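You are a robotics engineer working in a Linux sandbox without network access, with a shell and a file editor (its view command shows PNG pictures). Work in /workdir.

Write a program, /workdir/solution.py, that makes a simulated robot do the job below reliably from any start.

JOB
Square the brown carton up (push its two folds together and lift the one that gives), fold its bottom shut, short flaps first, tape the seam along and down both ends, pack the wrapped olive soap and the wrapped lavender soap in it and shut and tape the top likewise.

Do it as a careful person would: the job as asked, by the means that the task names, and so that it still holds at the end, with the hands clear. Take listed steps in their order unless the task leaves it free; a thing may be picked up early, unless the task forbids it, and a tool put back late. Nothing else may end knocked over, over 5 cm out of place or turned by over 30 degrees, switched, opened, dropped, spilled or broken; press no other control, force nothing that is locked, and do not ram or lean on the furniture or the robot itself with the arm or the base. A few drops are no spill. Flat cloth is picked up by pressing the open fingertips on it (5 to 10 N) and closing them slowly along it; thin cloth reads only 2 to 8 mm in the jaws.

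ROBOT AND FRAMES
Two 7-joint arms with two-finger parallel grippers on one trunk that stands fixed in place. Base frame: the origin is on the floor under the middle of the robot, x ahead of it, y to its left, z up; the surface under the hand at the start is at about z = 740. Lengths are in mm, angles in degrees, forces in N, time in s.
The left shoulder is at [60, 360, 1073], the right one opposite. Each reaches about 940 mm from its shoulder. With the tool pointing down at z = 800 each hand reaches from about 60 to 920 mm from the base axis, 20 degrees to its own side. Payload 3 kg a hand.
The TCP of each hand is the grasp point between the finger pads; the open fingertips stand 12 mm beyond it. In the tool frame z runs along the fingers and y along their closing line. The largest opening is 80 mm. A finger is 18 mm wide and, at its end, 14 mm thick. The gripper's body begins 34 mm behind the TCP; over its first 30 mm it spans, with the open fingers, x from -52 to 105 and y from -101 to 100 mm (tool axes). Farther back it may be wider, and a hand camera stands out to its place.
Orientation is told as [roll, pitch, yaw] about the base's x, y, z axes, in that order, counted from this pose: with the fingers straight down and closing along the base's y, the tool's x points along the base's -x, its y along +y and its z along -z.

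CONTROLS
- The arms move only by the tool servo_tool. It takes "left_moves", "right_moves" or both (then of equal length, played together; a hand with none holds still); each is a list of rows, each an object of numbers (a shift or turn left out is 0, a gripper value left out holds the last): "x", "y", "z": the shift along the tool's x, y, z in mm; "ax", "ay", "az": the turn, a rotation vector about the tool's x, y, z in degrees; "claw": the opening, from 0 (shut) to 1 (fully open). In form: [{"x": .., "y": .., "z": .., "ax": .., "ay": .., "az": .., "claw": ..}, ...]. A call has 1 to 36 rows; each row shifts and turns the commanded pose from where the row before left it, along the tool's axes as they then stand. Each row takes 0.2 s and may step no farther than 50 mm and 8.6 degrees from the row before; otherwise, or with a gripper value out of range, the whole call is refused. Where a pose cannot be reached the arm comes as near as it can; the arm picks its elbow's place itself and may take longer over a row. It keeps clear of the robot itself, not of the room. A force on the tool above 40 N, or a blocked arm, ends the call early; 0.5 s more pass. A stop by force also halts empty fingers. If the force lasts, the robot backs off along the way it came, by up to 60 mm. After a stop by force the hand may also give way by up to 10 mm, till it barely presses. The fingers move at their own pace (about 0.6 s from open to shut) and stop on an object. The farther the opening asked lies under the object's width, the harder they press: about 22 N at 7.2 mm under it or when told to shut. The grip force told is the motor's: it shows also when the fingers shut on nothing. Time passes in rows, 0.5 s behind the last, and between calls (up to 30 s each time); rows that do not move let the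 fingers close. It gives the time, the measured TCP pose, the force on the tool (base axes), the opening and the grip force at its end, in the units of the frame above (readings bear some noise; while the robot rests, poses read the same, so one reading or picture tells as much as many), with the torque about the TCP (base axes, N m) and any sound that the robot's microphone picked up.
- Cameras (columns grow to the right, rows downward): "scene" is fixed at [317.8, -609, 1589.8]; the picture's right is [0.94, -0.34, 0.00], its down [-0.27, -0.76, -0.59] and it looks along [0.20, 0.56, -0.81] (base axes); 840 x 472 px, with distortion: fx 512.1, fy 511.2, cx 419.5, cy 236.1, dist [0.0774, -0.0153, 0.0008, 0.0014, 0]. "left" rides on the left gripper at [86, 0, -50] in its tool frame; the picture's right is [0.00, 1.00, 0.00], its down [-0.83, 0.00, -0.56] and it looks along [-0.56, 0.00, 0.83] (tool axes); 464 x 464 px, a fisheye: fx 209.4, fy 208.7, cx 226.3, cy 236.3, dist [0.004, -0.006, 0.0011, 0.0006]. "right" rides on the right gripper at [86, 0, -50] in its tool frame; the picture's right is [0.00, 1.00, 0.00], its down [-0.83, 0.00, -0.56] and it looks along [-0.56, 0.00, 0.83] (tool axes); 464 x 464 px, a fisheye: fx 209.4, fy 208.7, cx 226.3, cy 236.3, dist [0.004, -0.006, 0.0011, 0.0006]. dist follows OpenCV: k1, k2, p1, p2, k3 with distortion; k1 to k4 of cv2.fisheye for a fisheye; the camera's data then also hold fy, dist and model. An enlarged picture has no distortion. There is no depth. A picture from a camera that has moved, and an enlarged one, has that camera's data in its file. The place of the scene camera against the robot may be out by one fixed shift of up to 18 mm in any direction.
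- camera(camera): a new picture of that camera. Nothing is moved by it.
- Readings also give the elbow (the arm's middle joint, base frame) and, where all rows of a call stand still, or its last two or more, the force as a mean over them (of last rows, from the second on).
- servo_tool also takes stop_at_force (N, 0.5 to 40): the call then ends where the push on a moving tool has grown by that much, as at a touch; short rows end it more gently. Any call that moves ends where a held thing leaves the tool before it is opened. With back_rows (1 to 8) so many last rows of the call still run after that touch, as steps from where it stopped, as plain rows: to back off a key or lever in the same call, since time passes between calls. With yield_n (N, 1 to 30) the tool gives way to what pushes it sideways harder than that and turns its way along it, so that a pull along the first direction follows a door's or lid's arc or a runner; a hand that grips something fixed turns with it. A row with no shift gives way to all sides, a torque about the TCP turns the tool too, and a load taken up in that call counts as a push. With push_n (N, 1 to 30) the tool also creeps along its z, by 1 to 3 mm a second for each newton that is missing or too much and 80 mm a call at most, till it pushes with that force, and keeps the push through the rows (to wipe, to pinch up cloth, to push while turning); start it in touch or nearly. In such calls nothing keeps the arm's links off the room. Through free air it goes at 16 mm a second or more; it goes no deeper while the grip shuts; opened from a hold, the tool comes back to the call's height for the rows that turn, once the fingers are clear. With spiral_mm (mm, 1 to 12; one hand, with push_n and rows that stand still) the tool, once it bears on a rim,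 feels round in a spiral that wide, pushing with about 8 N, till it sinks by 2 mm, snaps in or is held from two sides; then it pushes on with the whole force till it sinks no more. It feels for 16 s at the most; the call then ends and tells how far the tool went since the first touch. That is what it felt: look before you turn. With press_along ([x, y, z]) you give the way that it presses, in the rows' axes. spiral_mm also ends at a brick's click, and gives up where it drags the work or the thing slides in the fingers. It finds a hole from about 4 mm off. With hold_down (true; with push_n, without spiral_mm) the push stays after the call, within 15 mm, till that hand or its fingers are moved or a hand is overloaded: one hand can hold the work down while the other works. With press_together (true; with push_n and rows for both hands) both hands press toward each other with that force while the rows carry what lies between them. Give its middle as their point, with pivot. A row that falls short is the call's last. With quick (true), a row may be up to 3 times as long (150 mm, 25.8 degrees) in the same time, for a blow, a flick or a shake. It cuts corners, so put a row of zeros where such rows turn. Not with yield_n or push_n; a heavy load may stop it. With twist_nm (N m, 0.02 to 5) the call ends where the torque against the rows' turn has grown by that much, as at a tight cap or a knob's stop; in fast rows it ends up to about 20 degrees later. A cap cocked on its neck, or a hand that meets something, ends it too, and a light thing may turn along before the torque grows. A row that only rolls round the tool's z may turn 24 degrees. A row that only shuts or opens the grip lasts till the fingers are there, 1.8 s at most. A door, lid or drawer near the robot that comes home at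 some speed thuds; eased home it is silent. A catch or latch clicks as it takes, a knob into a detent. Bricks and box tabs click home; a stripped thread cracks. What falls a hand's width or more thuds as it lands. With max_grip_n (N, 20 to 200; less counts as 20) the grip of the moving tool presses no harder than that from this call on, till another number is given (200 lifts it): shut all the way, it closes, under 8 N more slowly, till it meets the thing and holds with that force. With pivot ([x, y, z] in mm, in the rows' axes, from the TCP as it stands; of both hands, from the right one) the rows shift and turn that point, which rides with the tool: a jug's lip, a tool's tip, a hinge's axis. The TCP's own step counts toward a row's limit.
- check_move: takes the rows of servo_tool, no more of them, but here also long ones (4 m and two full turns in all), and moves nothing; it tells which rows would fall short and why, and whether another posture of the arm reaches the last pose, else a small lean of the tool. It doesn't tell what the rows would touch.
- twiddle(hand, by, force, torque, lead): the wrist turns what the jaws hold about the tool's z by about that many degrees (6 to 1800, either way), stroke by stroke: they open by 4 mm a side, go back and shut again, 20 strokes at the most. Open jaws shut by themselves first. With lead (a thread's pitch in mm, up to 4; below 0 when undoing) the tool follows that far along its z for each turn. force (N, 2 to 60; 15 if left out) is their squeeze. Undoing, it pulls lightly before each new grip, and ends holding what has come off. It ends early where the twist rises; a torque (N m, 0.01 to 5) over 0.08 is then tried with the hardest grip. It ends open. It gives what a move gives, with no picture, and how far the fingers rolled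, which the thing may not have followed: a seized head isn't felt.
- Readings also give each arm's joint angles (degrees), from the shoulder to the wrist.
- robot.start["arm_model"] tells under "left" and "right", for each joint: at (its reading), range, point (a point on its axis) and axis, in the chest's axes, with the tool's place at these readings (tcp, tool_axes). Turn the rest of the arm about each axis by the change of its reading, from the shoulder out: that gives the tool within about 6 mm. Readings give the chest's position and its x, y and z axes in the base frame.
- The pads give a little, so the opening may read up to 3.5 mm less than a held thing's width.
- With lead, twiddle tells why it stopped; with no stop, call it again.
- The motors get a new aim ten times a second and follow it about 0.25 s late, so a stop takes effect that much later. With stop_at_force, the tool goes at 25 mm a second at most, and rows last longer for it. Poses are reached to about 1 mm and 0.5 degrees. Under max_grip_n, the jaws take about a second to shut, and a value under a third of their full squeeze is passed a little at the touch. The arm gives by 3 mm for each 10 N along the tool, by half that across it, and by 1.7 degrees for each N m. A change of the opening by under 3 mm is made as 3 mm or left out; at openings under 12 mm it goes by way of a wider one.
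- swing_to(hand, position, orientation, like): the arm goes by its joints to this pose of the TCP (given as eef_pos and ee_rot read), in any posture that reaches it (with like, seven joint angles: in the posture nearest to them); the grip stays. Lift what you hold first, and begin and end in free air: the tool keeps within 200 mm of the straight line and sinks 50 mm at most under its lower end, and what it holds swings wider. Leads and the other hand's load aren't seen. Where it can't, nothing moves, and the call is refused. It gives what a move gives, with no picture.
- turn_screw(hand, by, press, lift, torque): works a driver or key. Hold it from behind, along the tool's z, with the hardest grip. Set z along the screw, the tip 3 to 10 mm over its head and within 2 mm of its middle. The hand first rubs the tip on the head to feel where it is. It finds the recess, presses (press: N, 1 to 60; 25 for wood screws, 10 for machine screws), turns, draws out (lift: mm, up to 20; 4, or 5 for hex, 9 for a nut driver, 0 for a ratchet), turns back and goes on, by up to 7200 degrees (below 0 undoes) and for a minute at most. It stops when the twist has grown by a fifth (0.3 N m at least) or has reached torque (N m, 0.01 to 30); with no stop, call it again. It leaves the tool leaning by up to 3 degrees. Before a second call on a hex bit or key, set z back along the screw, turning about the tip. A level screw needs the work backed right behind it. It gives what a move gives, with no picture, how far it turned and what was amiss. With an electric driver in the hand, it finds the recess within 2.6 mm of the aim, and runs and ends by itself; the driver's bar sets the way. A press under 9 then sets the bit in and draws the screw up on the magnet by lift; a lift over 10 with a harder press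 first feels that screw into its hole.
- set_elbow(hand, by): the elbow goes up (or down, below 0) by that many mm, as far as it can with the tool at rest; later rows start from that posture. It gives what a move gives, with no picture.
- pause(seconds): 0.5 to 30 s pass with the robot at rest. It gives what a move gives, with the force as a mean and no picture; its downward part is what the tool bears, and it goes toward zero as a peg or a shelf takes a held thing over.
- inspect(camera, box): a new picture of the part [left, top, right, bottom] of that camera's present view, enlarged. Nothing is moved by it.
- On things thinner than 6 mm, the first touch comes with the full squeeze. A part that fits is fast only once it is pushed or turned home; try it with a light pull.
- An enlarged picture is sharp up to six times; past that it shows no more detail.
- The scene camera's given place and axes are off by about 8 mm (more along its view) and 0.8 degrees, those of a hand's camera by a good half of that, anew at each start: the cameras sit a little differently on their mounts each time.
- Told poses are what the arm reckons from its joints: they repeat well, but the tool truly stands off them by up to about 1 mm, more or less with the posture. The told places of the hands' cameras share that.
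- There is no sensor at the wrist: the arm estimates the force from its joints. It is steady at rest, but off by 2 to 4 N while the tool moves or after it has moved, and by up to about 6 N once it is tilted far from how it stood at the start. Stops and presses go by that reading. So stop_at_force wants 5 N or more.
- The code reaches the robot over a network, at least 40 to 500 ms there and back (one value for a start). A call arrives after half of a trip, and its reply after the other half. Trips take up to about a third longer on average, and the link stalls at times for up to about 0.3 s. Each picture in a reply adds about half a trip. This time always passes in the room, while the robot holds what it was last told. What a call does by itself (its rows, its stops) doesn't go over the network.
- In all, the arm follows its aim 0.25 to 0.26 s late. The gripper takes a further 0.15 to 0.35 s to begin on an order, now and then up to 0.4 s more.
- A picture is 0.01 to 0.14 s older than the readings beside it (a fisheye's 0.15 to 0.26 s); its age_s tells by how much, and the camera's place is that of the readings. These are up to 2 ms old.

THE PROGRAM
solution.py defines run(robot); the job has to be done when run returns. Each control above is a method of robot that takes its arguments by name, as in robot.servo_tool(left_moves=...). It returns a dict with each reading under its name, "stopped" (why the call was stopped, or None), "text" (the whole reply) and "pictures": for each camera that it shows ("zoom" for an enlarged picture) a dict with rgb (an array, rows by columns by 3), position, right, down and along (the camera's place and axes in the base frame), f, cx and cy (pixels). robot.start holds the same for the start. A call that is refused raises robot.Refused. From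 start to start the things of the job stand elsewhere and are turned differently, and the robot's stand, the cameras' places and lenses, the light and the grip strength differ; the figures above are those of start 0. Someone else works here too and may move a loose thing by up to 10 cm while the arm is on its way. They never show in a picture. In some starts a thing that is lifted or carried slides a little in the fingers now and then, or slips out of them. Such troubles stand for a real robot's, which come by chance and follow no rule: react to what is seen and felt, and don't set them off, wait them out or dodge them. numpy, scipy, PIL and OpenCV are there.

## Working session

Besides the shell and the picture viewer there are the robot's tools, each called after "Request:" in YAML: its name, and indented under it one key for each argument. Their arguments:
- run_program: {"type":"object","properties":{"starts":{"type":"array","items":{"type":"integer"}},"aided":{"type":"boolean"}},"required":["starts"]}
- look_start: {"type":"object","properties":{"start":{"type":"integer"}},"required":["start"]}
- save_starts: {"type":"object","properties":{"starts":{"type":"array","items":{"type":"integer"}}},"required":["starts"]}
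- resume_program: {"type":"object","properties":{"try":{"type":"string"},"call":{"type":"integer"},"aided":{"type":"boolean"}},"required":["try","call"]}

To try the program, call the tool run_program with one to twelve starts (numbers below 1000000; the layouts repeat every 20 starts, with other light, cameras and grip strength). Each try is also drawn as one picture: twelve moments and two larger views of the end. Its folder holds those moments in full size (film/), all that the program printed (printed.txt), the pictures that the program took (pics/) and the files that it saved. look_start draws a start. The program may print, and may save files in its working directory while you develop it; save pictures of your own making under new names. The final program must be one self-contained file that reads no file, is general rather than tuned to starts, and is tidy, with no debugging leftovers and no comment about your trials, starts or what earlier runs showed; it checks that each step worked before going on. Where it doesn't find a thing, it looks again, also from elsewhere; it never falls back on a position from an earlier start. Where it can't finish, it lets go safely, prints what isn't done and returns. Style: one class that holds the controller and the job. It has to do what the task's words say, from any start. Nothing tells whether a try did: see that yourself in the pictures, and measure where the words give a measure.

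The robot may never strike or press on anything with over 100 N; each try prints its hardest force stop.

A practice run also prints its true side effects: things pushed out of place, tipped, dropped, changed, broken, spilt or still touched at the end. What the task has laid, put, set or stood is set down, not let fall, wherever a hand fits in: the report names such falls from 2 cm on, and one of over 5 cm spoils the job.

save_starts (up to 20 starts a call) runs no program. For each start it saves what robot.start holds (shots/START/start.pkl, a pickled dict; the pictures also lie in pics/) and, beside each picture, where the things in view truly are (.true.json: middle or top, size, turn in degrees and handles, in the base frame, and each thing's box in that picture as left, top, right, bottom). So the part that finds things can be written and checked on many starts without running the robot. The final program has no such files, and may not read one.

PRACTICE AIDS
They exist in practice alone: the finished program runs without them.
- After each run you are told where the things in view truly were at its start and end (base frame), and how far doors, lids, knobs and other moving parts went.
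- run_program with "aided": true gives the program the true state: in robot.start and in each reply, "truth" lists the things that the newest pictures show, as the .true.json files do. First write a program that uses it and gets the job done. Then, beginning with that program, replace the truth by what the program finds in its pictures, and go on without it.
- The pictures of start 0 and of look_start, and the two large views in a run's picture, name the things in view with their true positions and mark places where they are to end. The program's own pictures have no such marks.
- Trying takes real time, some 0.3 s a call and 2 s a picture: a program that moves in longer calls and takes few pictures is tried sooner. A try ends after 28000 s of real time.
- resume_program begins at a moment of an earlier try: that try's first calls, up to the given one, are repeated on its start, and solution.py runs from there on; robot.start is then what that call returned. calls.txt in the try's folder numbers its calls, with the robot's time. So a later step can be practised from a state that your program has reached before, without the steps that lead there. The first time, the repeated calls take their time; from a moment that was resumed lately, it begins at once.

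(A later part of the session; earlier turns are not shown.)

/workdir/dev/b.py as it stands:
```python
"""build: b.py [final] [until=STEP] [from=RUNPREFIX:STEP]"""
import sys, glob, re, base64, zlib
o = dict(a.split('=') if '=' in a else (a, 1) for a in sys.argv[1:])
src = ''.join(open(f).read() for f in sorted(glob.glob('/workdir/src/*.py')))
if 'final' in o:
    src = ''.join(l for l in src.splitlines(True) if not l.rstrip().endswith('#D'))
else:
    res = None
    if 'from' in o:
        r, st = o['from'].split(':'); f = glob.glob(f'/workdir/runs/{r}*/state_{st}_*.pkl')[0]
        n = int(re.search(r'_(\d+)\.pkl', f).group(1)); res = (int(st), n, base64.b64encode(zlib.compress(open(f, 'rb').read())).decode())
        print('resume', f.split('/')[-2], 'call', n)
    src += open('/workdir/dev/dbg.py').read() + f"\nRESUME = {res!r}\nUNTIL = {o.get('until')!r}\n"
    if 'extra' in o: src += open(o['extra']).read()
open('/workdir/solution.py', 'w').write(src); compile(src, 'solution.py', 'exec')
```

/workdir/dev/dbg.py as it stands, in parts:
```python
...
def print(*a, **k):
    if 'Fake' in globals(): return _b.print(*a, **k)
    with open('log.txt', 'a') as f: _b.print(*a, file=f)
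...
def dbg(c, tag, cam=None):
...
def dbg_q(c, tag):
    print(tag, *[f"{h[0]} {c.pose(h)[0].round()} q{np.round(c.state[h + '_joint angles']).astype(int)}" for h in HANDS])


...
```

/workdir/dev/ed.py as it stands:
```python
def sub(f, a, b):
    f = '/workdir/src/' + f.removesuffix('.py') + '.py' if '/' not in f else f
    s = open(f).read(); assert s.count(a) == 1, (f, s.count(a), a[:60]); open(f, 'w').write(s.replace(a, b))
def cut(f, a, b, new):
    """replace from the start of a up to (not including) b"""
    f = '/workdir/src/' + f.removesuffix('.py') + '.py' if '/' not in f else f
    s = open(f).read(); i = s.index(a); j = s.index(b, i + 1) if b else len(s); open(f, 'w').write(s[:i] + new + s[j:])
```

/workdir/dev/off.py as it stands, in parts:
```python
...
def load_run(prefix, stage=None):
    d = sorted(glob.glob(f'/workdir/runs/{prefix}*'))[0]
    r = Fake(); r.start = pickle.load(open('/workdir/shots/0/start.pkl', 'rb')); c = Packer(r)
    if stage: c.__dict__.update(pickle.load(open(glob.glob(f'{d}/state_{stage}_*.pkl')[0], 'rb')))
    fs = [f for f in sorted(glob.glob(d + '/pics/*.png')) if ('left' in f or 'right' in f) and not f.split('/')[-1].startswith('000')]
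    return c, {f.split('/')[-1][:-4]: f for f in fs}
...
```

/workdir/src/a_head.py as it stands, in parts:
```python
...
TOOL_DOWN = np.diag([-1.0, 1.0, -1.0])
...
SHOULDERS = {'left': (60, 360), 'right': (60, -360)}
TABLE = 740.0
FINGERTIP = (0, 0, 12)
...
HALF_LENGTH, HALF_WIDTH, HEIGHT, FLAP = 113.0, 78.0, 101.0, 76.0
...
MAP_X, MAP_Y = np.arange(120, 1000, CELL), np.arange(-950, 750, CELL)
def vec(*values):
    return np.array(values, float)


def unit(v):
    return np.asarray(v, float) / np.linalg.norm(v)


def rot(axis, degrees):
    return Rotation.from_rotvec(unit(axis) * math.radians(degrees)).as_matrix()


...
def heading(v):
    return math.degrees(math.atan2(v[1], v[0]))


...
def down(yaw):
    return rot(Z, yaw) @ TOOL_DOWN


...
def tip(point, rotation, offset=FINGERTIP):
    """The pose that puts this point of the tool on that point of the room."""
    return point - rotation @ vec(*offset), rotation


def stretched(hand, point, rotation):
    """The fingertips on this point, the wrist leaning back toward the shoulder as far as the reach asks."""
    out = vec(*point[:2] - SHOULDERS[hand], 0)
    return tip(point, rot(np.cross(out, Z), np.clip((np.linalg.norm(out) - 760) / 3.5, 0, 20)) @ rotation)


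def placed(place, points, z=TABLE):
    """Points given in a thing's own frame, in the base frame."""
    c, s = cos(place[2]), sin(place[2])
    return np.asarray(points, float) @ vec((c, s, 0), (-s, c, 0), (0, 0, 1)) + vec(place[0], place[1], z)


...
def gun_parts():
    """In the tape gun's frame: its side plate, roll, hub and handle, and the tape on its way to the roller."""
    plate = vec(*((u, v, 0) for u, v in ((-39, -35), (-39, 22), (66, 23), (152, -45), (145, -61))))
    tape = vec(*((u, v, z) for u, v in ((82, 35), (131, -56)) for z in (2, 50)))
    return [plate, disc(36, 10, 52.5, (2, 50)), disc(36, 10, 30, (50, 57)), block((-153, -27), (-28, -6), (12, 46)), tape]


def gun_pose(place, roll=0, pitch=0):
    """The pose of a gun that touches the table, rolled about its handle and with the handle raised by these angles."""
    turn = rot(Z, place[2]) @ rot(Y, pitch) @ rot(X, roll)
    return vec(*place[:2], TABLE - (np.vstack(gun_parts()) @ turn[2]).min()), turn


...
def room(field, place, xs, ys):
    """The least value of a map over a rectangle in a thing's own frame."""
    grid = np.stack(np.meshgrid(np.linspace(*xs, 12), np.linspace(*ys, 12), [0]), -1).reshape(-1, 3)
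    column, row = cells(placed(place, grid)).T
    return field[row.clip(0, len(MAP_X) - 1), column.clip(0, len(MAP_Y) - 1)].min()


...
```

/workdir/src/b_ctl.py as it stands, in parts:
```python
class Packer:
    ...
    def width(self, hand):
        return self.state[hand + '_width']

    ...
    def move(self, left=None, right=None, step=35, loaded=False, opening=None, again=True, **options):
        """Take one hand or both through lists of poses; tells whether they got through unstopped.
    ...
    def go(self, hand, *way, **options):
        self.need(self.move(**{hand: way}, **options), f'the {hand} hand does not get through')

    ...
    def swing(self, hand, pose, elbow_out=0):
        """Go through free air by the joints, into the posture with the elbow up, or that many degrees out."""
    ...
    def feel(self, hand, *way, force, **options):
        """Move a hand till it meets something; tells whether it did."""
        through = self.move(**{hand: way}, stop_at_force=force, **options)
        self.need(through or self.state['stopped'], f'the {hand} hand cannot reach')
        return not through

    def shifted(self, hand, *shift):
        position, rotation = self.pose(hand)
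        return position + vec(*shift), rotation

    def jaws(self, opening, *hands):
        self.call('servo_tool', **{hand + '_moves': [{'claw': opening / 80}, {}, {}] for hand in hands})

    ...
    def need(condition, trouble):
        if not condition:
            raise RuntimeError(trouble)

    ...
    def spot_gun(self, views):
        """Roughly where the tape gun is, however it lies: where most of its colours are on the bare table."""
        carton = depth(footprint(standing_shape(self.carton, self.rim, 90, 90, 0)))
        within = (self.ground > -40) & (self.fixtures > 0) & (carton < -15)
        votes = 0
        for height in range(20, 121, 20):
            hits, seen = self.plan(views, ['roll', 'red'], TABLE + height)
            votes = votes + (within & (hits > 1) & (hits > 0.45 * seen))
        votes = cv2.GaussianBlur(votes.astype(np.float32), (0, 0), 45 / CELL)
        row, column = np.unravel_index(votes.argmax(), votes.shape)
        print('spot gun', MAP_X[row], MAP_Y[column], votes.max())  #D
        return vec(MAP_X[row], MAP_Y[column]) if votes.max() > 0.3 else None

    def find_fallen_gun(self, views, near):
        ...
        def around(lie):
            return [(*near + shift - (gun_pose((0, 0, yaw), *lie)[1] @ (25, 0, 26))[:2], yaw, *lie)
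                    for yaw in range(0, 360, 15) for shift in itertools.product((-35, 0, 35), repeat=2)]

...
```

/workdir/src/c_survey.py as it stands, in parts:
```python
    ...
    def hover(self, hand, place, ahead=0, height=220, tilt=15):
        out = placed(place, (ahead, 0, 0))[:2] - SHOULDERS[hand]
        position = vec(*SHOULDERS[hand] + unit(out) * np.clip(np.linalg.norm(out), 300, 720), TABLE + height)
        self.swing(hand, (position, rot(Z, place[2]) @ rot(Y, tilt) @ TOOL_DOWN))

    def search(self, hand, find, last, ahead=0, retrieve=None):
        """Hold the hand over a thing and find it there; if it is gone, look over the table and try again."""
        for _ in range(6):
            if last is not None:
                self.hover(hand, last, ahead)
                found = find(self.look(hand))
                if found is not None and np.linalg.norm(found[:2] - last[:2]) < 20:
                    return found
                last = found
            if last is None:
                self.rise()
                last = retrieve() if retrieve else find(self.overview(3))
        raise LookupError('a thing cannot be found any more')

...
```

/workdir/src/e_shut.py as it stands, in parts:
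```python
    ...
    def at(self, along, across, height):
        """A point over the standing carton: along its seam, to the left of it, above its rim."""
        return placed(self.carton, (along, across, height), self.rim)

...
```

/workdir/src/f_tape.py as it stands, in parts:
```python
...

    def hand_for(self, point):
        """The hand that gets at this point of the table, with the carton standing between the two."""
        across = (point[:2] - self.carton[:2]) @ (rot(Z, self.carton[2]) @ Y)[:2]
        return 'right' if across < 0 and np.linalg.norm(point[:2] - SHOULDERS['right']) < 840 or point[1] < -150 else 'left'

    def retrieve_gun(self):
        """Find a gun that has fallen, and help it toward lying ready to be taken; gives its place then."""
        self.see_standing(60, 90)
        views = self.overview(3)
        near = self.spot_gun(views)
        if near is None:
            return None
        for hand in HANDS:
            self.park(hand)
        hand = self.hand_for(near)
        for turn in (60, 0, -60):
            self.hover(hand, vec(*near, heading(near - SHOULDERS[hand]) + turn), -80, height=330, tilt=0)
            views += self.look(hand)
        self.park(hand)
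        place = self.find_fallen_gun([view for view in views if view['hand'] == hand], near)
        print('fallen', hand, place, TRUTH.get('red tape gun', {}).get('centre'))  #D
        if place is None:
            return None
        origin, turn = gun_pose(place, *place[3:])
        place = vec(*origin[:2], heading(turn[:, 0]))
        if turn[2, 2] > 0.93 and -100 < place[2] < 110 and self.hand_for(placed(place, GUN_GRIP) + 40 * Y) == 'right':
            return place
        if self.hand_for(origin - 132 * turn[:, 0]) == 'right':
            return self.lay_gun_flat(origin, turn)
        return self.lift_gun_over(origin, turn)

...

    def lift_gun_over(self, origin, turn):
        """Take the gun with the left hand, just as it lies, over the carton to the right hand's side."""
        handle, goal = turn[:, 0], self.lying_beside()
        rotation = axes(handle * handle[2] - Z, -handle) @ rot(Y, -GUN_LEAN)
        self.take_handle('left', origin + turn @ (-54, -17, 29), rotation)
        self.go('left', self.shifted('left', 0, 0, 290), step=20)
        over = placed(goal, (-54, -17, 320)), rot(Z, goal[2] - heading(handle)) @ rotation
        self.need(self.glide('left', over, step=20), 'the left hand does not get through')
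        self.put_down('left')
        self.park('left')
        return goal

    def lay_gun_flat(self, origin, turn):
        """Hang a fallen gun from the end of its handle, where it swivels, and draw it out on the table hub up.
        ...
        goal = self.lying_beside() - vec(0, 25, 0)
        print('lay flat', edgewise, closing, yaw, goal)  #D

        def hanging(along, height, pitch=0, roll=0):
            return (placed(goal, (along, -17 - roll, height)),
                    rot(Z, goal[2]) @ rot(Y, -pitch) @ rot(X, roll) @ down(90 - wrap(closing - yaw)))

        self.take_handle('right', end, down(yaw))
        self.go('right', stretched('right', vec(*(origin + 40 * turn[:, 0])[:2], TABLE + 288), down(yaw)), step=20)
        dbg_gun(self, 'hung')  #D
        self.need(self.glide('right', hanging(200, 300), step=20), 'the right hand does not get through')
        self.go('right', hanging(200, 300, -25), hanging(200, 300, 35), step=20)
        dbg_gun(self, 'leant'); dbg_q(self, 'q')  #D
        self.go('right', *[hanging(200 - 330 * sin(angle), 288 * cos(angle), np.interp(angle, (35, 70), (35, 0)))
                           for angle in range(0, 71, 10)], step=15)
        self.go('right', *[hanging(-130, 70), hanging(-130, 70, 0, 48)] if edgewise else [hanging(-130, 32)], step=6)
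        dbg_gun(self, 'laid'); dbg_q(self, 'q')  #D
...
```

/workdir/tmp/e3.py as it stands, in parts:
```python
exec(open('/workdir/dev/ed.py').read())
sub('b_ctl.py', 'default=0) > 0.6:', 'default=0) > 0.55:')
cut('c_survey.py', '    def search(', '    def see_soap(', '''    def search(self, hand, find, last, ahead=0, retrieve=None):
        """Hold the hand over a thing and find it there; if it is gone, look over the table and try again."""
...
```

```bash
cd /workdir; cat > tmp/e1.py <<'E'
exec(open('/workdir/dev/ed.py').read())
sub('a_head', "def placed(place, points, z=TABLE):", '''def overhead(hand, point, height):
    """The point at this height over the table that is nearest to being over the one given, and within easy reach."""
    out = point[:2] - SHOULDERS[hand]
    return vec(*SHOULDERS[hand] + unit(out) * np.clip(np.linalg.norm(out), 300, 720), TABLE + height)


def placed(place, points, z=TABLE):''')
cut('c_survey', "        out = placed(place, (ahead, 0, 0))", "    def search", '''        position = overhead(hand, placed(place, (ahead, 0, 0)), height)
        self.swing(hand, (position, rot(Z, place[2]) @ rot(Y, tilt) @ TOOL_DOWN))

''')
cut('f_tape', "    def hand_for", "    def retrieve_gun", '''    def from_carton(self, point):
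        """The level way to this point from the nearest part of the standing carton."""
        local = rot(Z, -self.carton[2]) @ (point - self.at(0, 0, 0))
        return rot(Z, self.carton[2]) @ (local - local.clip(-vec(HALF_LENGTH, HALF_WIDTH, np.inf), (HALF_LENGTH, HALF_WIDTH, np.inf)))

    def hand_for(self, point):
        """The hand that gets at this point of the table, with the carton standing between the two."""
        on_the_right = (point - self.at(0, 0, 0)) @ rot(Z, self.carton[2]) @ Y < 0
        in_reach = np.linalg.norm(point[:2] - SHOULDERS['right']) < 840
        return 'right' if on_the_right and in_reach or point[1] < -150 else 'left'

''')
sub('b_ctl', "return vec(MAP_X[row], MAP_Y[column]) if", "return vec(MAP_X[row], MAP_Y[column], TABLE) if")
sub('b_ctl', "(*near + shift - (gun_pose((0, 0, yaw), *lie)[1] @ (25, 0, 26))[:2], yaw, *lie)", "(*(near - gun_pose((0, 0, yaw), *lie)[1] @ (25, 0, 26))[:2] + shift, yaw, *lie)")
sub('f_tape', "vec(*near, heading(near - SHOULDERS[hand]) + turn)", "vec(*near[:2], heading(near[:2] - SHOULDERS[hand]) + turn)")
cut('f_tape', "        place = vec(*origin[:2], heading(turn[:, 0]))", "    def lift_gun_over", '''        place, end = vec(*origin[:2], heading(turn[:, 0])), origin + turn @ (-132, -17, 29)
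        if end[2] < TABLE + 120 and min(np.linalg.norm(self.from_carton(point)) for point in (origin, end)) < 100:
            return self.drag_gun_clear(origin, turn)
        if turn[2, 2] > 0.93 and -100 < place[2] < 110 and self.hand_for(origin + 40 * Y) == 'right':
            return place
        return self.lay_gun_flat(origin, turn) if self.hand_for(end) == 'right' else self.lift_gun_over(origin, turn)

    def drag_gun_clear(self, origin, turn):
        """Press a fingertip on the roll of a gun that lies by the carton, and slide it to where a hand has room."""
        def merit(shift):
            place = vec(*(origin + shift)[:2], heading(turn[:, 0]))
            gap = min(np.linalg.norm(self.from_carton(origin + shift + along * turn[:, 0])) for along in (-150, 0, 150))
            lack = min(room(self.ground, place, (-60, 100), (-40, 40)), room(self.fixtures, place, (-153, 153), (-62, 62)), 20)
            reach = np.linalg.norm(top[:2] + shift[:2] - SHOULDERS[hand])
            return min(gap, 130) + 3 * lack - max(reach - 760, 0) - 0.1 * shift[1]

        top = vec(*(origin + turn @ (30, 0, 26))[:2], np.vstack(gun_parts()[1:3]).dot(turn[2]).max() + origin[2])
        hand = self.hand_for(top)
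        shift = max((rot(Z, angle) @ X * 150 for angle in range(0, 360, 20)), key=merit)
        print('drag', hand, top, shift)  #D
        rotation = down(heading(-self.from_carton(top))) @ rot(Y, -15)
        self.swing(hand, (overhead(hand, top, 300), rotation))
        self.jaws(0, hand)
        self.feel(hand, tip(top + Z * 60, rotation), tip(top - Z * 15, rotation), force=7, step=5)
        self.move(**{hand: [self.aim[hand]] * 4 + [self.shifted(hand, *shift)]}, step=8, loaded=True, push_n=12)
        dbg(self, 'dragged'); dbg_q(self, 'q')  #D

    def take_handle(self, hand, point, rotation):
        """Grip the handle of a fallen gun at this point."""
        grip = stretched(hand, vec(*point[:2], max(point[2], TABLE + 17)) + rotation @ FINGERTIP, rotation)
        near = grip[0] - 60 * grip[1][:, 2], grip[1]
        self.swing(hand, (overhead(hand, near[0], 300), grip[1]))
        self.jaws(70, hand)
        self.need(not self.feel(hand, near, grip, force=12, step=5), 'the fingers do not get to the fallen gun')
        self.jaws(0, hand)
        dbg(self, f'handle taken {self.width(hand)}'); dbg_q(self, 'q')  #D
        self.need(17 < self.width(hand) < 50, 'the fingers miss the fallen gun')

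''')
sub('f_tape', "self.go('left', self.shifted('left', 0, 0, 290), step=20)", "self.go('left', self.shifted('left', 0, 0, 80), (overhead('left', origin, 320), rotation), step=20)")
sub('f_tape', "self.go('right', stretched('right', vec(*(origin + 40 * turn[:, 0])[:2], TABLE + 288), down(yaw)), step=20)", "self.go('right', (overhead('right', origin + 40 * turn[:, 0], 300), down(yaw)), step=20)")
E
python3 tmp/e1.py; sed -i 's/for _ in range(6):\n            if last is not None/X/' src/c_survey.py; python3 - <<'E'
exec(open('/workdir/dev/off.py').read())
c,P=load_run('064_start6',4); c.carton=vec(546,224,-4)
for p in ((579,-26,760),(700,224,760),(546,224,760),(400,400,760)): print(c.from_carton(vec(*p)), c.hand_for(vec(*p)))
E
```

```text
[ -11.8 -168.7    0. ] right
[40.5 -2.8  0. ] left
[0. 0. 0.] left
[-38.7  90.3   0. ] left
```

```bash
cd /workdir; python3 - <<'E'
exec(open('/workdir/dev/ed.py').read())
sub('c_survey', "        for _ in range(6):\n            if last is not None:", "        for _ in range(8):\n            if last is not None:")
E
rm -rf tmp/src_065; cp -r src tmp/src_065; python3 dev/b.py
```

```text
(no output)
```

Request:
run_program:
  starts: [40,41,42,43,44,45,46,47,48,49,50,51]

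```text
start 40: the program ran to its end; ended at 1240 s after 543 calls; force stops 0; side effects: none; picture: runs/065_start40/film.png
truly, at the start (base frame, mm): brown carton middle [425.0, -111.0, 742.0], turned -85.0 degrees; wrapped olive soap middle [424.0, 80.0, 760.0], turned 91.0 degrees; brown carton inside top [381.0, -115.0, 818.0], turned -85.0 degrees; wrapped lavender soap middle [569.0, 51.0, 760.0], turned -17.0 degrees; brown carton back top flap middle [528.0, -252.0, 751.0], turned to 0.0 degrees (shut 90.0, open 0.0); brown carton right top flap middle [527.0, -287.0, 744.0], turned to -0.0 degrees (shut 90.0, open 0.0); brown carton back wall middle [439.0, -260.0, 751.0], turned to 178.0 degrees (shut 90.0, open 0.0); brown carton right wall middle [442.0, -295.0, 744.0], turned to 2.0 degrees (shut 90.0, open 0.0); brown carton front top flap middle [514.0, -102.0, 742.0], turned to 0.0 degrees (shut 90.0, open 0.0); brown carton back bottom flap middle [351.0, -268.0, 751.0], turned to 0.0 degrees (shut 90.0, open 0.0); brown carton right bottom flap middle [358.0, -303.0, 744.0], turned to -0.0 degrees (shut 90.0, open 0.0); brown carton left top flap middle [507.0, -68.0, 748.0], turned to 0.0 degrees (shut 90.0, open 0.0); brown carton left wall middle [422.0, -76.0, 748.0], turned to 2.0 degrees (shut 90.0, open 0.0); brown carton front bottom flap middle [337.0, -119.0, 742.0], turned to 0.0 degrees (shut 90.0, open 0.0); brown carton left bottom flap middle [338.0, -83.0, 748.0], turned to 0.0 degrees (shut 90.0, open 0.0); red tape gun middle [539.0, -586.0, 769.0], turned 10.0 degrees
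truly, at the end (base frame, mm): brown carton middle [576.0, 32.0, 792.0], turned -173.0 degrees; brown carton right top flap middle [491.0, 101.0, 839.0], turned to 90.0 degrees (shut 90.0, open 0.0); brown carton left top flap middle [638.0, 115.0, 839.0], turned to 90.0 degrees (shut 90.0, open 0.0); brown carton front top flap middle [572.0, 70.0, 843.0], turned to 90.3 degrees (shut 90.0, open 0.0); brown carton right wall middle [453.0, 95.0, 792.0], turned to 87.5 degrees (shut 90.0, open 0.0); brown carton back top flap middle [557.0, 146.0, 843.0], turned to 90.3 degrees (shut 90.0, open 0.0); brown carton left wall middle [675.0, 121.0, 792.0], turned to 87.5 degrees (shut 90.0, open 0.0); brown carton back wall middle [552.0, 184.0, 792.0], turned to 92.5 degrees (shut 90.0, open 0.0); brown carton front bottom flap middle [572.0, 70.0, 742.0], turned to 90.0 degrees (shut 90.0, open 0.0)
truly, parts that move: brown carton back top flap turns from 90 (shut) to 0 (open) degrees: 0 at the start, -83 to 90.3 on the way, 90.3 at the end; brown carton right top flap turns from 90 (shut) to 0 (open) degrees: -0 at the start, -0 to 166.3 on the way, 90 at the end; brown carton back wall turns from 90 (shut) to 0 (open) degrees: 178 at the start, 45 to 178 on the way, 92.5 at the end; brown carton right wall turns from 90 (shut) to 0 (open) degrees: 2 at the start, 2 to 135 on the way, 87.5 at the end; brown carton front top flap turns from 90 (shut) to 0 (open) degrees: 0 at the start, -81.1 to 90.3 on the way, 90.3 at the end; brown carton back bottom flap turns from 90 (shut) to 0 (open) degrees: 0 at the start, -81.8 to 90.3 on the way, 90 at the end; brown carton right bottom flap turns from 90 (shut) to 0 (open) degrees: -0 at the start, -0 to 166 on the way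, 89.7 at the end; brown carton left top flap turns from 90 (shut) to 0 (open) degrees: 0 at the start, 0 to 168.2 on the way, 90 at the end

start 41: the program ran to its end; ended at 735 s after 349 calls; force stops 0; side effects: none; picture: runs/065_start41/film.png
truly, at the start (base frame, mm): brown carton middle [647.0, -207.0, 742.0], turned 110.0 degrees; wrapped olive soap middle [586.0, 151.0, 760.0], turned 123.0 degrees; brown carton inside top [689.0, -192.0, 818.0], turned 110.0 degrees; wrapped lavender soap middle [733.0, 171.0, 760.0], turned 41.0 degrees; brown carton left top flap middle [579.0, -269.0, 748.0], turned to 0.0 degrees (shut 90.0, open 0.0); brown carton left wall middle [659.0, -240.0, 748.0], turned to 2.0 degrees (shut 90.0, open 0.0); brown carton front top flap middle [564.0, -238.0, 742.0], turned to 0.0 degrees (shut 90.0, open 0.0); brown carton left bottom flap middle [739.0, -212.0, 748.0], turned to 0.0 degrees (shut 90.0, open 0.0); brown carton front bottom flap middle [731.0, -177.0, 742.0], turned to 0.0 degrees (shut 90.0, open 0.0); red tape gun middle [689.0, -536.0, 769.0], turned 10.0 degrees; brown carton back top flap middle [513.0, -97.0, 751.0], turned to 0.0 degrees (shut 90.0, open 0.0); brown carton back wall middle [596.0, -66.0, 751.0], turned to 178.0 degrees (shut 90.0, open 0.0); brown carton right top flap middle [504.0, -62.0, 744.0], turned to -0.0 degrees (shut 90.0, open 0.0); brown carton back bottom flap middle [680.0, -36.0, 751.0], turned to 0.0 degrees (shut 90.0, open 0.0); brown carton right wall middle [584.0, -33.0, 744.0], turned to 2.0 degrees (shut 90.0, open 0.0); leaflet middle [990.0, -234.0, 873.0], turned -91.0 degrees
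truly, at the end (base frame, mm): brown carton middle [571.0, 35.0, 792.0], turned -170.0 degrees; brown carton left top flap middle [629.0, 122.0, 839.0], turned to 90.0 degrees (shut 90.0, open 0.0); brown carton right top flap middle [483.0, 98.0, 839.0], turned to 90.0 degrees (shut 90.0, open 0.0); brown carton back top flap middle [547.0, 148.0, 843.0], turned to 90.3 degrees (shut 90.0, open 0.0); brown carton front top flap middle [565.0, 72.0, 843.0], turned to 90.3 degrees (shut 90.0, open 0.0); brown carton left wall middle [666.0, 130.0, 792.0], turned to 88.4 degrees (shut 90.0, open 0.0); brown carton right wall middle [446.0, 90.0, 792.0], turned to 88.4 degrees (shut 90.0, open 0.0); brown carton back wall middle [540.0, 185.0, 792.0], turned to 91.6 degrees (shut 90.0, open 0.0)
truly, parts that move: brown carton left top flap turns from 90 (shut) to 0 (open) degrees: 0 at the start, 0 to 166.3 on the way, 90 at the end; brown carton left wall turns from 90 (shut) to 0 (open) degrees: 2 at the start, 2 to 134.9 on the way, 88.4 at the end; brown carton front top flap turns from 90 (shut) to 0 (open) degrees: 0 at the start, -81.3 to 90.3 on the way, 90.3 at the end; brown carton left bottom flap turns from 90 (shut) to 0 (open) degrees: 0 at the start, 0 to 167.3 on the way, 89.7 at the end; brown carton front bottom flap turns from 90 (shut) to 0 (open) degrees: 0 at the start, -82 to 90.3 on the way, 90 at the end; brown carton back top flap turns from 90 (shut) to 0 (open) degrees: 0 at the start, -82.8 to 90.3 on the way, 90.3 at the end; brown carton back wall turns from 90 (shut) to 0 (open) degrees: 178 at the start, 45.1 to 178 on the way, 91.6 at the end; brown carton right top flap turns from 90 (shut) to 0 (open) degrees: -0 at the start,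 -0 to 164.1 on the way, 90 at the end

start 42: the program ran to its end; ended at 795 s after 352 calls; force stops 0; side effects: none; picture: runs/065_start42/film.png
truly, at the start (base frame, mm): brown carton middle [429.0, -122.0, 742.0], turned -79.0 degrees; wrapped olive soap middle [454.0, 96.0, 760.0], turned -77.0 degrees; brown carton inside top [385.0, -130.0, 818.0], turned -79.0 degrees; wrapped lavender soap middle [667.0, 69.0, 760.0], turned -112.0 degrees; brown carton right top flap middle [548.0, -287.0, 744.0], turned to -0.0 degrees (shut 90.0, open 0.0); brown carton back top flap middle [545.0, -252.0, 751.0], turned to 0.0 degrees (shut 90.0, open 0.0); brown carton right wall middle [465.0, -303.0, 744.0], turned to 2.0 degrees (shut 90.0, open 0.0); brown carton back wall middle [458.0, -269.0, 751.0], turned to 178.0 degrees (shut 90.0, open 0.0); red tape gun middle [589.0, -586.0, 769.0], turned 10.0 degrees; brown carton right bottom flap middle [381.0, -319.0, 744.0], turned to -0.0 degrees (shut 90.0, open 0.0); brown carton back bottom flap middle [371.0, -286.0, 751.0], turned to 0.0 degrees (shut 90.0, open 0.0); brown carton front top flap middle [516.0, -104.0, 742.0], turned to 0.0 degrees (shut 90.0, open 0.0); brown carton left top flap middle [506.0, -71.0, 748.0], turned to 0.0 degrees (shut 90.0, open 0.0); leaflet middle [898.0, -183.0, 873.0], turned -108.0 degrees
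truly, at the end (base frame, mm): brown carton middle [562.0, 39.0, 792.0], turned -168.0 degrees; brown carton right top flap middle [471.0, 100.0, 839.0], turned to 90.0 degrees (shut 90.0, open 0.0); brown carton left top flap middle [616.0, 127.0, 839.0], turned to 90.0 degrees (shut 90.0, open 0.0); brown carton front top flap middle [555.0, 77.0, 843.0], turned to 90.3 degrees (shut 90.0, open 0.0); brown carton back top flap middle [533.0, 151.0, 843.0], turned to 90.3 degrees (shut 90.0, open 0.0); brown carton right wall middle [434.0, 91.0, 792.0], turned to 87.4 degrees (shut 90.0, open 0.0); brown carton left wall middle [653.0, 136.0, 792.0], turned to 87.4 degrees (shut 90.0, open 0.0); brown carton back wall middle [525.0, 188.0, 792.0], turned to 92.6 degrees (shut 90.0, open 0.0)
truly, parts that move: brown carton right top flap turns from 90 (shut) to 0 (open) degrees: -0 at the start, -0 to 169.3 on the way, 90 at the end; brown carton back top flap turns from 90 (shut) to 0 (open) degrees: 0 at the start, -82.4 to 90.3 on the way, 90.3 at the end; brown carton right wall turns from 90 (shut) to 0 (open) degrees: 2 at the start, 2 to 134.9 on the way, 87.4 at the end; brown carton back wall turns from 90 (shut) to 0 (open) degrees: 178 at the start, 45.1 to 178 on the way, 92.6 at the end; brown carton right bottom flap turns from 90 (shut) to 0 (open) degrees: -0 at the start, -0 to 169.1 on the way, 89.7 at the end; brown carton back bottom flap turns from 90 (shut) to 0 (open) degrees: 0 at the start, -82.9 to 90.3 on the way, 90 at the end; brown carton front top flap turns from 90 (shut) to 0 (open) degrees: 0 at the start, -82.5 to 90.3 on the way, 90.3 at the end; brown carton left top flap turns from 90 (shut) to 0 (open) degrees: 0 at the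 start, 0 to 165.6 on the way, 90 at the end

start 43: the program ran to its end; ended at 774 s after 328 calls; force stops 1, the hardest at 40 N; side effects: none; picture: runs/065_start43/film.png
truly, at the start (base frame, mm): brown carton middle [635.0, -75.0, 742.0], turned -90.0 degrees; wrapped olive soap middle [596.0, 251.0, 760.0], turned 125.0 degrees; brown carton inside top [590.0, -75.0, 818.0], turned -90.0 degrees; wrapped lavender soap middle [749.0, 149.0, 760.0], turned -112.0 degrees; brown carton back wall middle [635.0, -225.0, 751.0], turned to 178.0 degrees (shut 90.0, open 0.0); brown carton back bottom flap middle [546.0, -225.0, 751.0], turned to 0.0 degrees (shut 90.0, open 0.0); brown carton back top flap middle [724.0, -225.0, 751.0], turned to 0.0 degrees (shut 90.0, open 0.0); red tape gun middle [689.0, -486.0, 769.0], turned 10.0 degrees; brown carton front bottom flap middle [546.0, -75.0, 742.0], turned to 0.0 degrees (shut 90.0, open 0.0); brown carton left wall middle [635.0, -40.0, 748.0], turned to 2.0 degrees (shut 90.0, open 0.0); brown carton left bottom flap middle [550.0, -40.0, 748.0], turned to 0.0 degrees (shut 90.0, open 0.0); brown carton front top flap middle [724.0, -75.0, 742.0], turned to 0.0 degrees (shut 90.0, open 0.0); brown carton left top flap middle [720.0, -40.0, 748.0], turned to 0.0 degrees (shut 90.0, open 0.0); leaflet middle [994.0, -150.0, 873.0], turned -90.0 degrees
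truly, at the end (base frame, mm): brown carton middle [568.0, 37.0, 792.0], turned -172.0 degrees; brown carton right top flap middle [481.0, 104.0, 839.0], turned to 90.0 degrees (shut 90.0, open 0.0); brown carton left top flap middle [628.0, 121.0, 839.0], turned to 90.0 degrees (shut 90.0, open 0.0); brown carton front top flap middle [563.0, 75.0, 843.0], turned to 90.3 degrees (shut 90.0, open 0.0); brown carton right wall middle [444.0, 98.0, 792.0], turned to 87.7 degrees (shut 90.0, open 0.0); brown carton back top flap middle [547.0, 150.0, 843.0], turned to 90.3 degrees (shut 90.0, open 0.0); brown carton left wall middle [665.0, 128.0, 792.0], turned to 87.7 degrees (shut 90.0, open 0.0); brown carton back wall middle [541.0, 188.0, 792.0], turned to 92.3 degrees (shut 90.0, open 0.0)
truly, parts that move: brown carton back wall turns from 90 (shut) to 0 (open) degrees: 178 at the start, 45 to 178 on the way, 92.3 at the end; brown carton back bottom flap turns from 90 (shut) to 0 (open) degrees: 0 at the start, -80.4 to 90.3 on the way, 90 at the end; brown carton back top flap turns from 90 (shut) to 0 (open) degrees: 0 at the start, -81.7 to 90.3 on the way, 90.3 at the end; brown carton front bottom flap turns from 90 (shut) to 0 (open) degrees: 0 at the start, -80.9 to 90.3 on the way, 90 at the end; brown carton left wall turns from 90 (shut) to 0 (open) degrees: 2 at the start, 2 to 135 on the way, 87.7 at the end; brown carton left bottom flap turns from 90 (shut) to 0 (open) degrees: 0 at the start, 0 to 164.9 on the way, 89.7 at the end; brown carton front top flap turns from 90 (shut) to 0 (open) degrees: 0 at the start, -81.5 to 90.3 on the way, 90.3 at the end; brown carton left top flap turns from 90 (shut) to 0 (open) degrees: 0 at the start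, 0 to 166.8 on the way, 90 at the end

start 44: the program ran to its end; ended at 1285 s after 562 calls; force stops 0; side effects: none; picture: runs/065_start44/film.png
truly, at the start (base frame, mm): brown carton middle [674.0, -240.0, 742.0], turned -96.0 degrees; wrapped olive soap middle [557.0, 168.0, 760.0], turned -151.0 degrees; brown carton inside top [630.0, -235.0, 818.0], turned -96.0 degrees; wrapped lavender soap middle [591.0, 14.0, 760.0], turned 161.0 degrees; brown carton back bottom flap middle [570.0, -380.0, 751.0], turned to 0.0 degrees (shut 90.0, open 0.0); brown carton right bottom flap middle [570.0, -415.0, 744.0], turned to -0.0 degrees (shut 90.0, open 0.0); brown carton front bottom flap middle [586.0, -231.0, 742.0], turned to 0.0 degrees (shut 90.0, open 0.0); brown carton left bottom flap middle [594.0, -196.0, 748.0], turned to 0.0 degrees (shut 90.0, open 0.0); brown carton back wall middle [658.0, -389.0, 751.0], turned to 178.0 degrees (shut 90.0, open 0.0); brown carton right wall middle [654.0, -424.0, 744.0], turned to 2.0 degrees (shut 90.0, open 0.0); brown carton left wall middle [678.0, -205.0, 748.0], turned to 2.0 degrees (shut 90.0, open 0.0); brown carton back top flap middle [747.0, -399.0, 751.0], turned to 0.0 degrees (shut 90.0, open 0.0); brown carton right top flap middle [739.0, -433.0, 744.0], turned to -0.0 degrees (shut 90.0, open 0.0); brown carton front top flap middle [763.0, -250.0, 742.0], turned to 0.0 degrees (shut 90.0, open 0.0); brown carton left top flap middle [763.0, -215.0, 748.0], turned to 0.0 degrees (shut 90.0, open 0.0)
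truly, at the end (base frame, mm): brown carton middle [569.0, 31.0, 792.0], turned -174.0 degrees; brown carton left top flap middle [632.0, 113.0, 839.0], turned to 90.0 degrees (shut 90.0, open 0.0); brown carton right top flap middle [486.0, 100.0, 839.0], turned to 90.0 degrees (shut 90.0, open 0.0); brown carton back top flap middle [553.0, 145.0, 843.0], turned to 90.3 degrees (shut 90.0, open 0.0); brown carton front top flap middle [565.0, 69.0, 843.0], turned to 90.3 degrees (shut 90.0, open 0.0); brown carton left wall middle [670.0, 118.0, 792.0], turned to 88.4 degrees (shut 90.0, open 0.0); brown carton right wall middle [448.0, 96.0, 792.0], turned to 88.4 degrees (shut 90.0, open 0.0); brown carton back wall middle [549.0, 183.0, 792.0], turned to 91.6 degrees (shut 90.0, open 0.0)
truly, parts that move: brown carton back bottom flap turns from 90 (shut) to 0 (open) degrees: 0 at the start, -81.7 to 90.4 on the way, 90 at the end; brown carton right bottom flap turns from 90 (shut) to 0 (open) degrees: -0 at the start, -0 to 169.8 on the way, 89.7 at the end; brown carton front bottom flap turns from 90 (shut) to 0 (open) degrees: 0 at the start, -80.1 to 90.3 on the way, 90 at the end; brown carton left bottom flap turns from 90 (shut) to 0 (open) degrees: 0 at the start, 0 to 167.7 on the way, 89.7 at the end; brown carton back wall turns from 90 (shut) to 0 (open) degrees: 178 at the start, 45.1 to 178 on the way, 91.6 at the end; brown carton right wall turns from 90 (shut) to 0 (open) degrees: 2 at the start, 2 to 134.9 on the way, 88.4 at the end; brown carton left wall turns from 90 (shut) to 0 (open) degrees: 2 at the start, 2 to 134.9 on the way, 88.4 at the end; brown carton back top flap turns from 90 (shut) to 0 (open) degrees: 0 at the start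, -82.1 to 90.3 on the way, 90.3 at the end

start 45: the program ran to its end; ended at 870 s after 409 calls; force stops 0; side effects: none; picture: runs/065_start45/film.png
truly, at the start (base frame, mm): brown carton middle [481.0, 44.0, 742.0], turned -103.0 degrees; wrapped olive soap middle [489.0, 226.0, 760.0], turned 164.0 degrees; brown carton inside top [438.0, 54.0, 818.0], turned -103.0 degrees; wrapped lavender soap middle [676.0, 146.0, 760.0], turned 125.0 degrees; brown carton back top flap middle [535.0, -121.0, 751.0], turned to 0.0 degrees (shut 90.0, open 0.0); brown carton right top flap middle [524.0, -155.0, 744.0], turned to -0.0 degrees (shut 90.0, open 0.0); brown carton front top flap middle [568.0, 25.0, 742.0], turned to 0.0 degrees (shut 90.0, open 0.0); leaflet middle [939.0, -96.0, 873.0], turned -93.0 degrees; brown carton left top flap middle [572.0, 60.0, 748.0], turned to 0.0 degrees (shut 90.0, open 0.0); brown carton back wall middle [449.0, -102.0, 751.0], turned to 178.0 degrees (shut 90.0, open 0.0); brown carton right wall middle [441.0, -137.0, 744.0], turned to 2.0 degrees (shut 90.0, open 0.0); brown carton left wall middle [489.0, 78.0, 748.0], turned to 2.0 degrees (shut 90.0, open 0.0); brown carton back bottom flap middle [362.0, -83.0, 751.0], turned to 0.0 degrees (shut 90.0, open 0.0); brown carton left bottom flap middle [406.0, 97.0, 748.0], turned to 0.0 degrees (shut 90.0, open 0.0); brown carton right bottom flap middle [358.0, -118.0, 744.0], turned to -0.0 degrees (shut 90.0, open 0.0); brown carton front bottom flap middle [394.0, 63.0, 742.0], turned to 0.0 degrees (shut 90.0, open 0.0)
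truly, at the end (base frame, mm): brown carton middle [574.0, 34.0, 792.0], turned -166.0 degrees; brown carton right top flap middle [480.0, 91.0, 839.0], turned to 90.0 degrees (shut 90.0, open 0.0); brown carton left top flap middle [624.0, 124.0, 839.0], turned to 90.0 degrees (shut 90.0, open 0.0); brown carton front top flap middle [565.0, 71.0, 843.0], turned to 90.3 degrees (shut 90.0, open 0.0); brown carton back top flap middle [539.0, 144.0, 843.0], turned to 90.3 degrees (shut 90.0, open 0.0); brown carton right wall middle [443.0, 80.0, 792.0], turned to 87.4 degrees (shut 90.0, open 0.0); brown carton left wall middle [660.0, 135.0, 792.0], turned to 87.4 degrees (shut 90.0, open 0.0); brown carton back wall middle [530.0, 181.0, 792.0], turned to 92.6 degrees (shut 90.0, open 0.0)
truly, parts that move: brown carton back top flap turns from 90 (shut) to 0 (open) degrees: 0 at the start, -81.7 to 90.3 on the way, 90.3 at the end; brown carton right top flap turns from 90 (shut) to 0 (open) degrees: -0 at the start, -0 to 166.5 on the way, 90 at the end; brown carton front top flap turns from 90 (shut) to 0 (open) degrees: 0 at the start, -82.4 to 90.3 on the way, 90.3 at the end; brown carton left top flap turns from 90 (shut) to 0 (open) degrees: 0 at the start, 0 to 167.8 on the way, 90 at the end; brown carton back wall turns from 90 (shut) to 0 (open) degrees: 178 at the start, 45.3 to 178 on the way, 92.6 at the end; brown carton right wall turns from 90 (shut) to 0 (open) degrees: 2 at the start, 2 to 134.7 on the way, 87.4 at the end; brown carton left wall turns from 90 (shut) to 0 (open) degrees: 2 at the start, 2 to 134.7 on the way, 87.4 at the end; brown carton back bottom flap turns from 90 (shut) to 0 (open) degrees: 0 at the start, -82.1 to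 90.3 on the way, 90 at the end

start 46: the program ran to its end; ended at 602 s after 348 calls; force stops 0; side effects: none; picture: runs/065_start46/film.png
truly, at the start (base frame, mm): brown carton middle [649.0, -23.0, 742.0], turned -90.0 degrees; wrapped olive soap middle [513.0, 224.0, 760.0], turned -121.0 degrees; brown carton inside top [604.0, -23.0, 818.0], turned -90.0 degrees; wrapped lavender soap middle [751.0, 186.0, 760.0], turned 110.0 degrees; brown carton back bottom flap middle [560.0, -173.0, 751.0], turned to 0.0 degrees (shut 90.0, open 0.0); brown carton right bottom flap middle [564.0, -209.0, 744.0], turned to -0.0 degrees (shut 90.0, open 0.0); brown carton back wall middle [649.0, -173.0, 751.0], turned to 178.0 degrees (shut 90.0, open 0.0); brown carton right wall middle [649.0, -209.0, 744.0], turned to 2.0 degrees (shut 90.0, open 0.0); brown carton back top flap middle [738.0, -173.0, 751.0], turned to 0.0 degrees (shut 90.0, open 0.0); brown carton right top flap middle [734.0, -208.0, 744.0], turned to -0.0 degrees (shut 90.0, open 0.0); brown carton front bottom flap middle [560.0, -24.0, 742.0], turned to 0.0 degrees (shut 90.0, open 0.0); brown carton left bottom flap middle [564.0, 12.0, 748.0], turned to 0.0 degrees (shut 90.0, open 0.0); brown carton left wall middle [649.0, 12.0, 748.0], turned to 2.0 degrees (shut 90.0, open 0.0); brown carton front top flap middle [738.0, -23.0, 742.0], turned to 0.0 degrees (shut 90.0, open 0.0); brown carton left top flap middle [734.0, 12.0, 748.0], turned to 0.0 degrees (shut 90.0, open 0.0); red tape gun middle [689.0, -486.0, 769.0], turned 10.0 degrees
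truly, at the end (base frame, mm): brown carton middle [601.0, 37.0, 792.0], turned -173.0 degrees; wrapped olive soap middle [771.0, 270.0, 760.0], turned -90.0 degrees; brown carton inside top [592.0, 114.0, 748.0], turned -173.0 degrees; wrapped lavender soap middle [781.0, 399.0, 760.0], turned 140.0 degrees; brown carton back top flap middle [574.0, 214.0, 872.0], turned to -40.8 degrees (shut 90.0, open 0.0); brown carton left top flap middle [700.0, 127.0, 877.0], turned to 0.0 degrees (shut 90.0, open 0.0); brown carton right top flap middle [478.0, 100.0, 877.0], turned to 0.0 degrees (shut 90.0, open 0.0); brown carton back wall middle [577.0, 189.0, 792.0], turned to 92.4 degrees (shut 90.0, open 0.0); brown carton front top flap middle [604.0, 13.0, 872.0], turned to -40.0 degrees (shut 90.0, open 0.0); brown carton left wall middle [700.0, 127.0, 792.0], turned to 87.6 degrees (shut 90.0, open 0.0); brown carton right wall middle [478.0, 100.0, 792.0], turned to 87.6 degrees (shut 90.0, open 0.0); red tape gun middle [697.0, -490.0, 769.0], turned 10.0 degrees; brown carton back bottom flap middle [581.0, 151.0, 742.0], turned to 90.2 degrees (shut 90.0, open 0.0); brown carton left bottom flap middle [662.0, 121.0, 746.0], turned to 89.9 degrees (shut 90.0, open 0.0); brown carton right bottom flap middle [515.0, 106.0, 746.0], turned to 89.9 degrees (shut 90.0, open 0.0); brown carton front bottom flap middle [596.0, 75.0, 742.0], turned to 90.2 degrees (shut 90.0, open 0.0)
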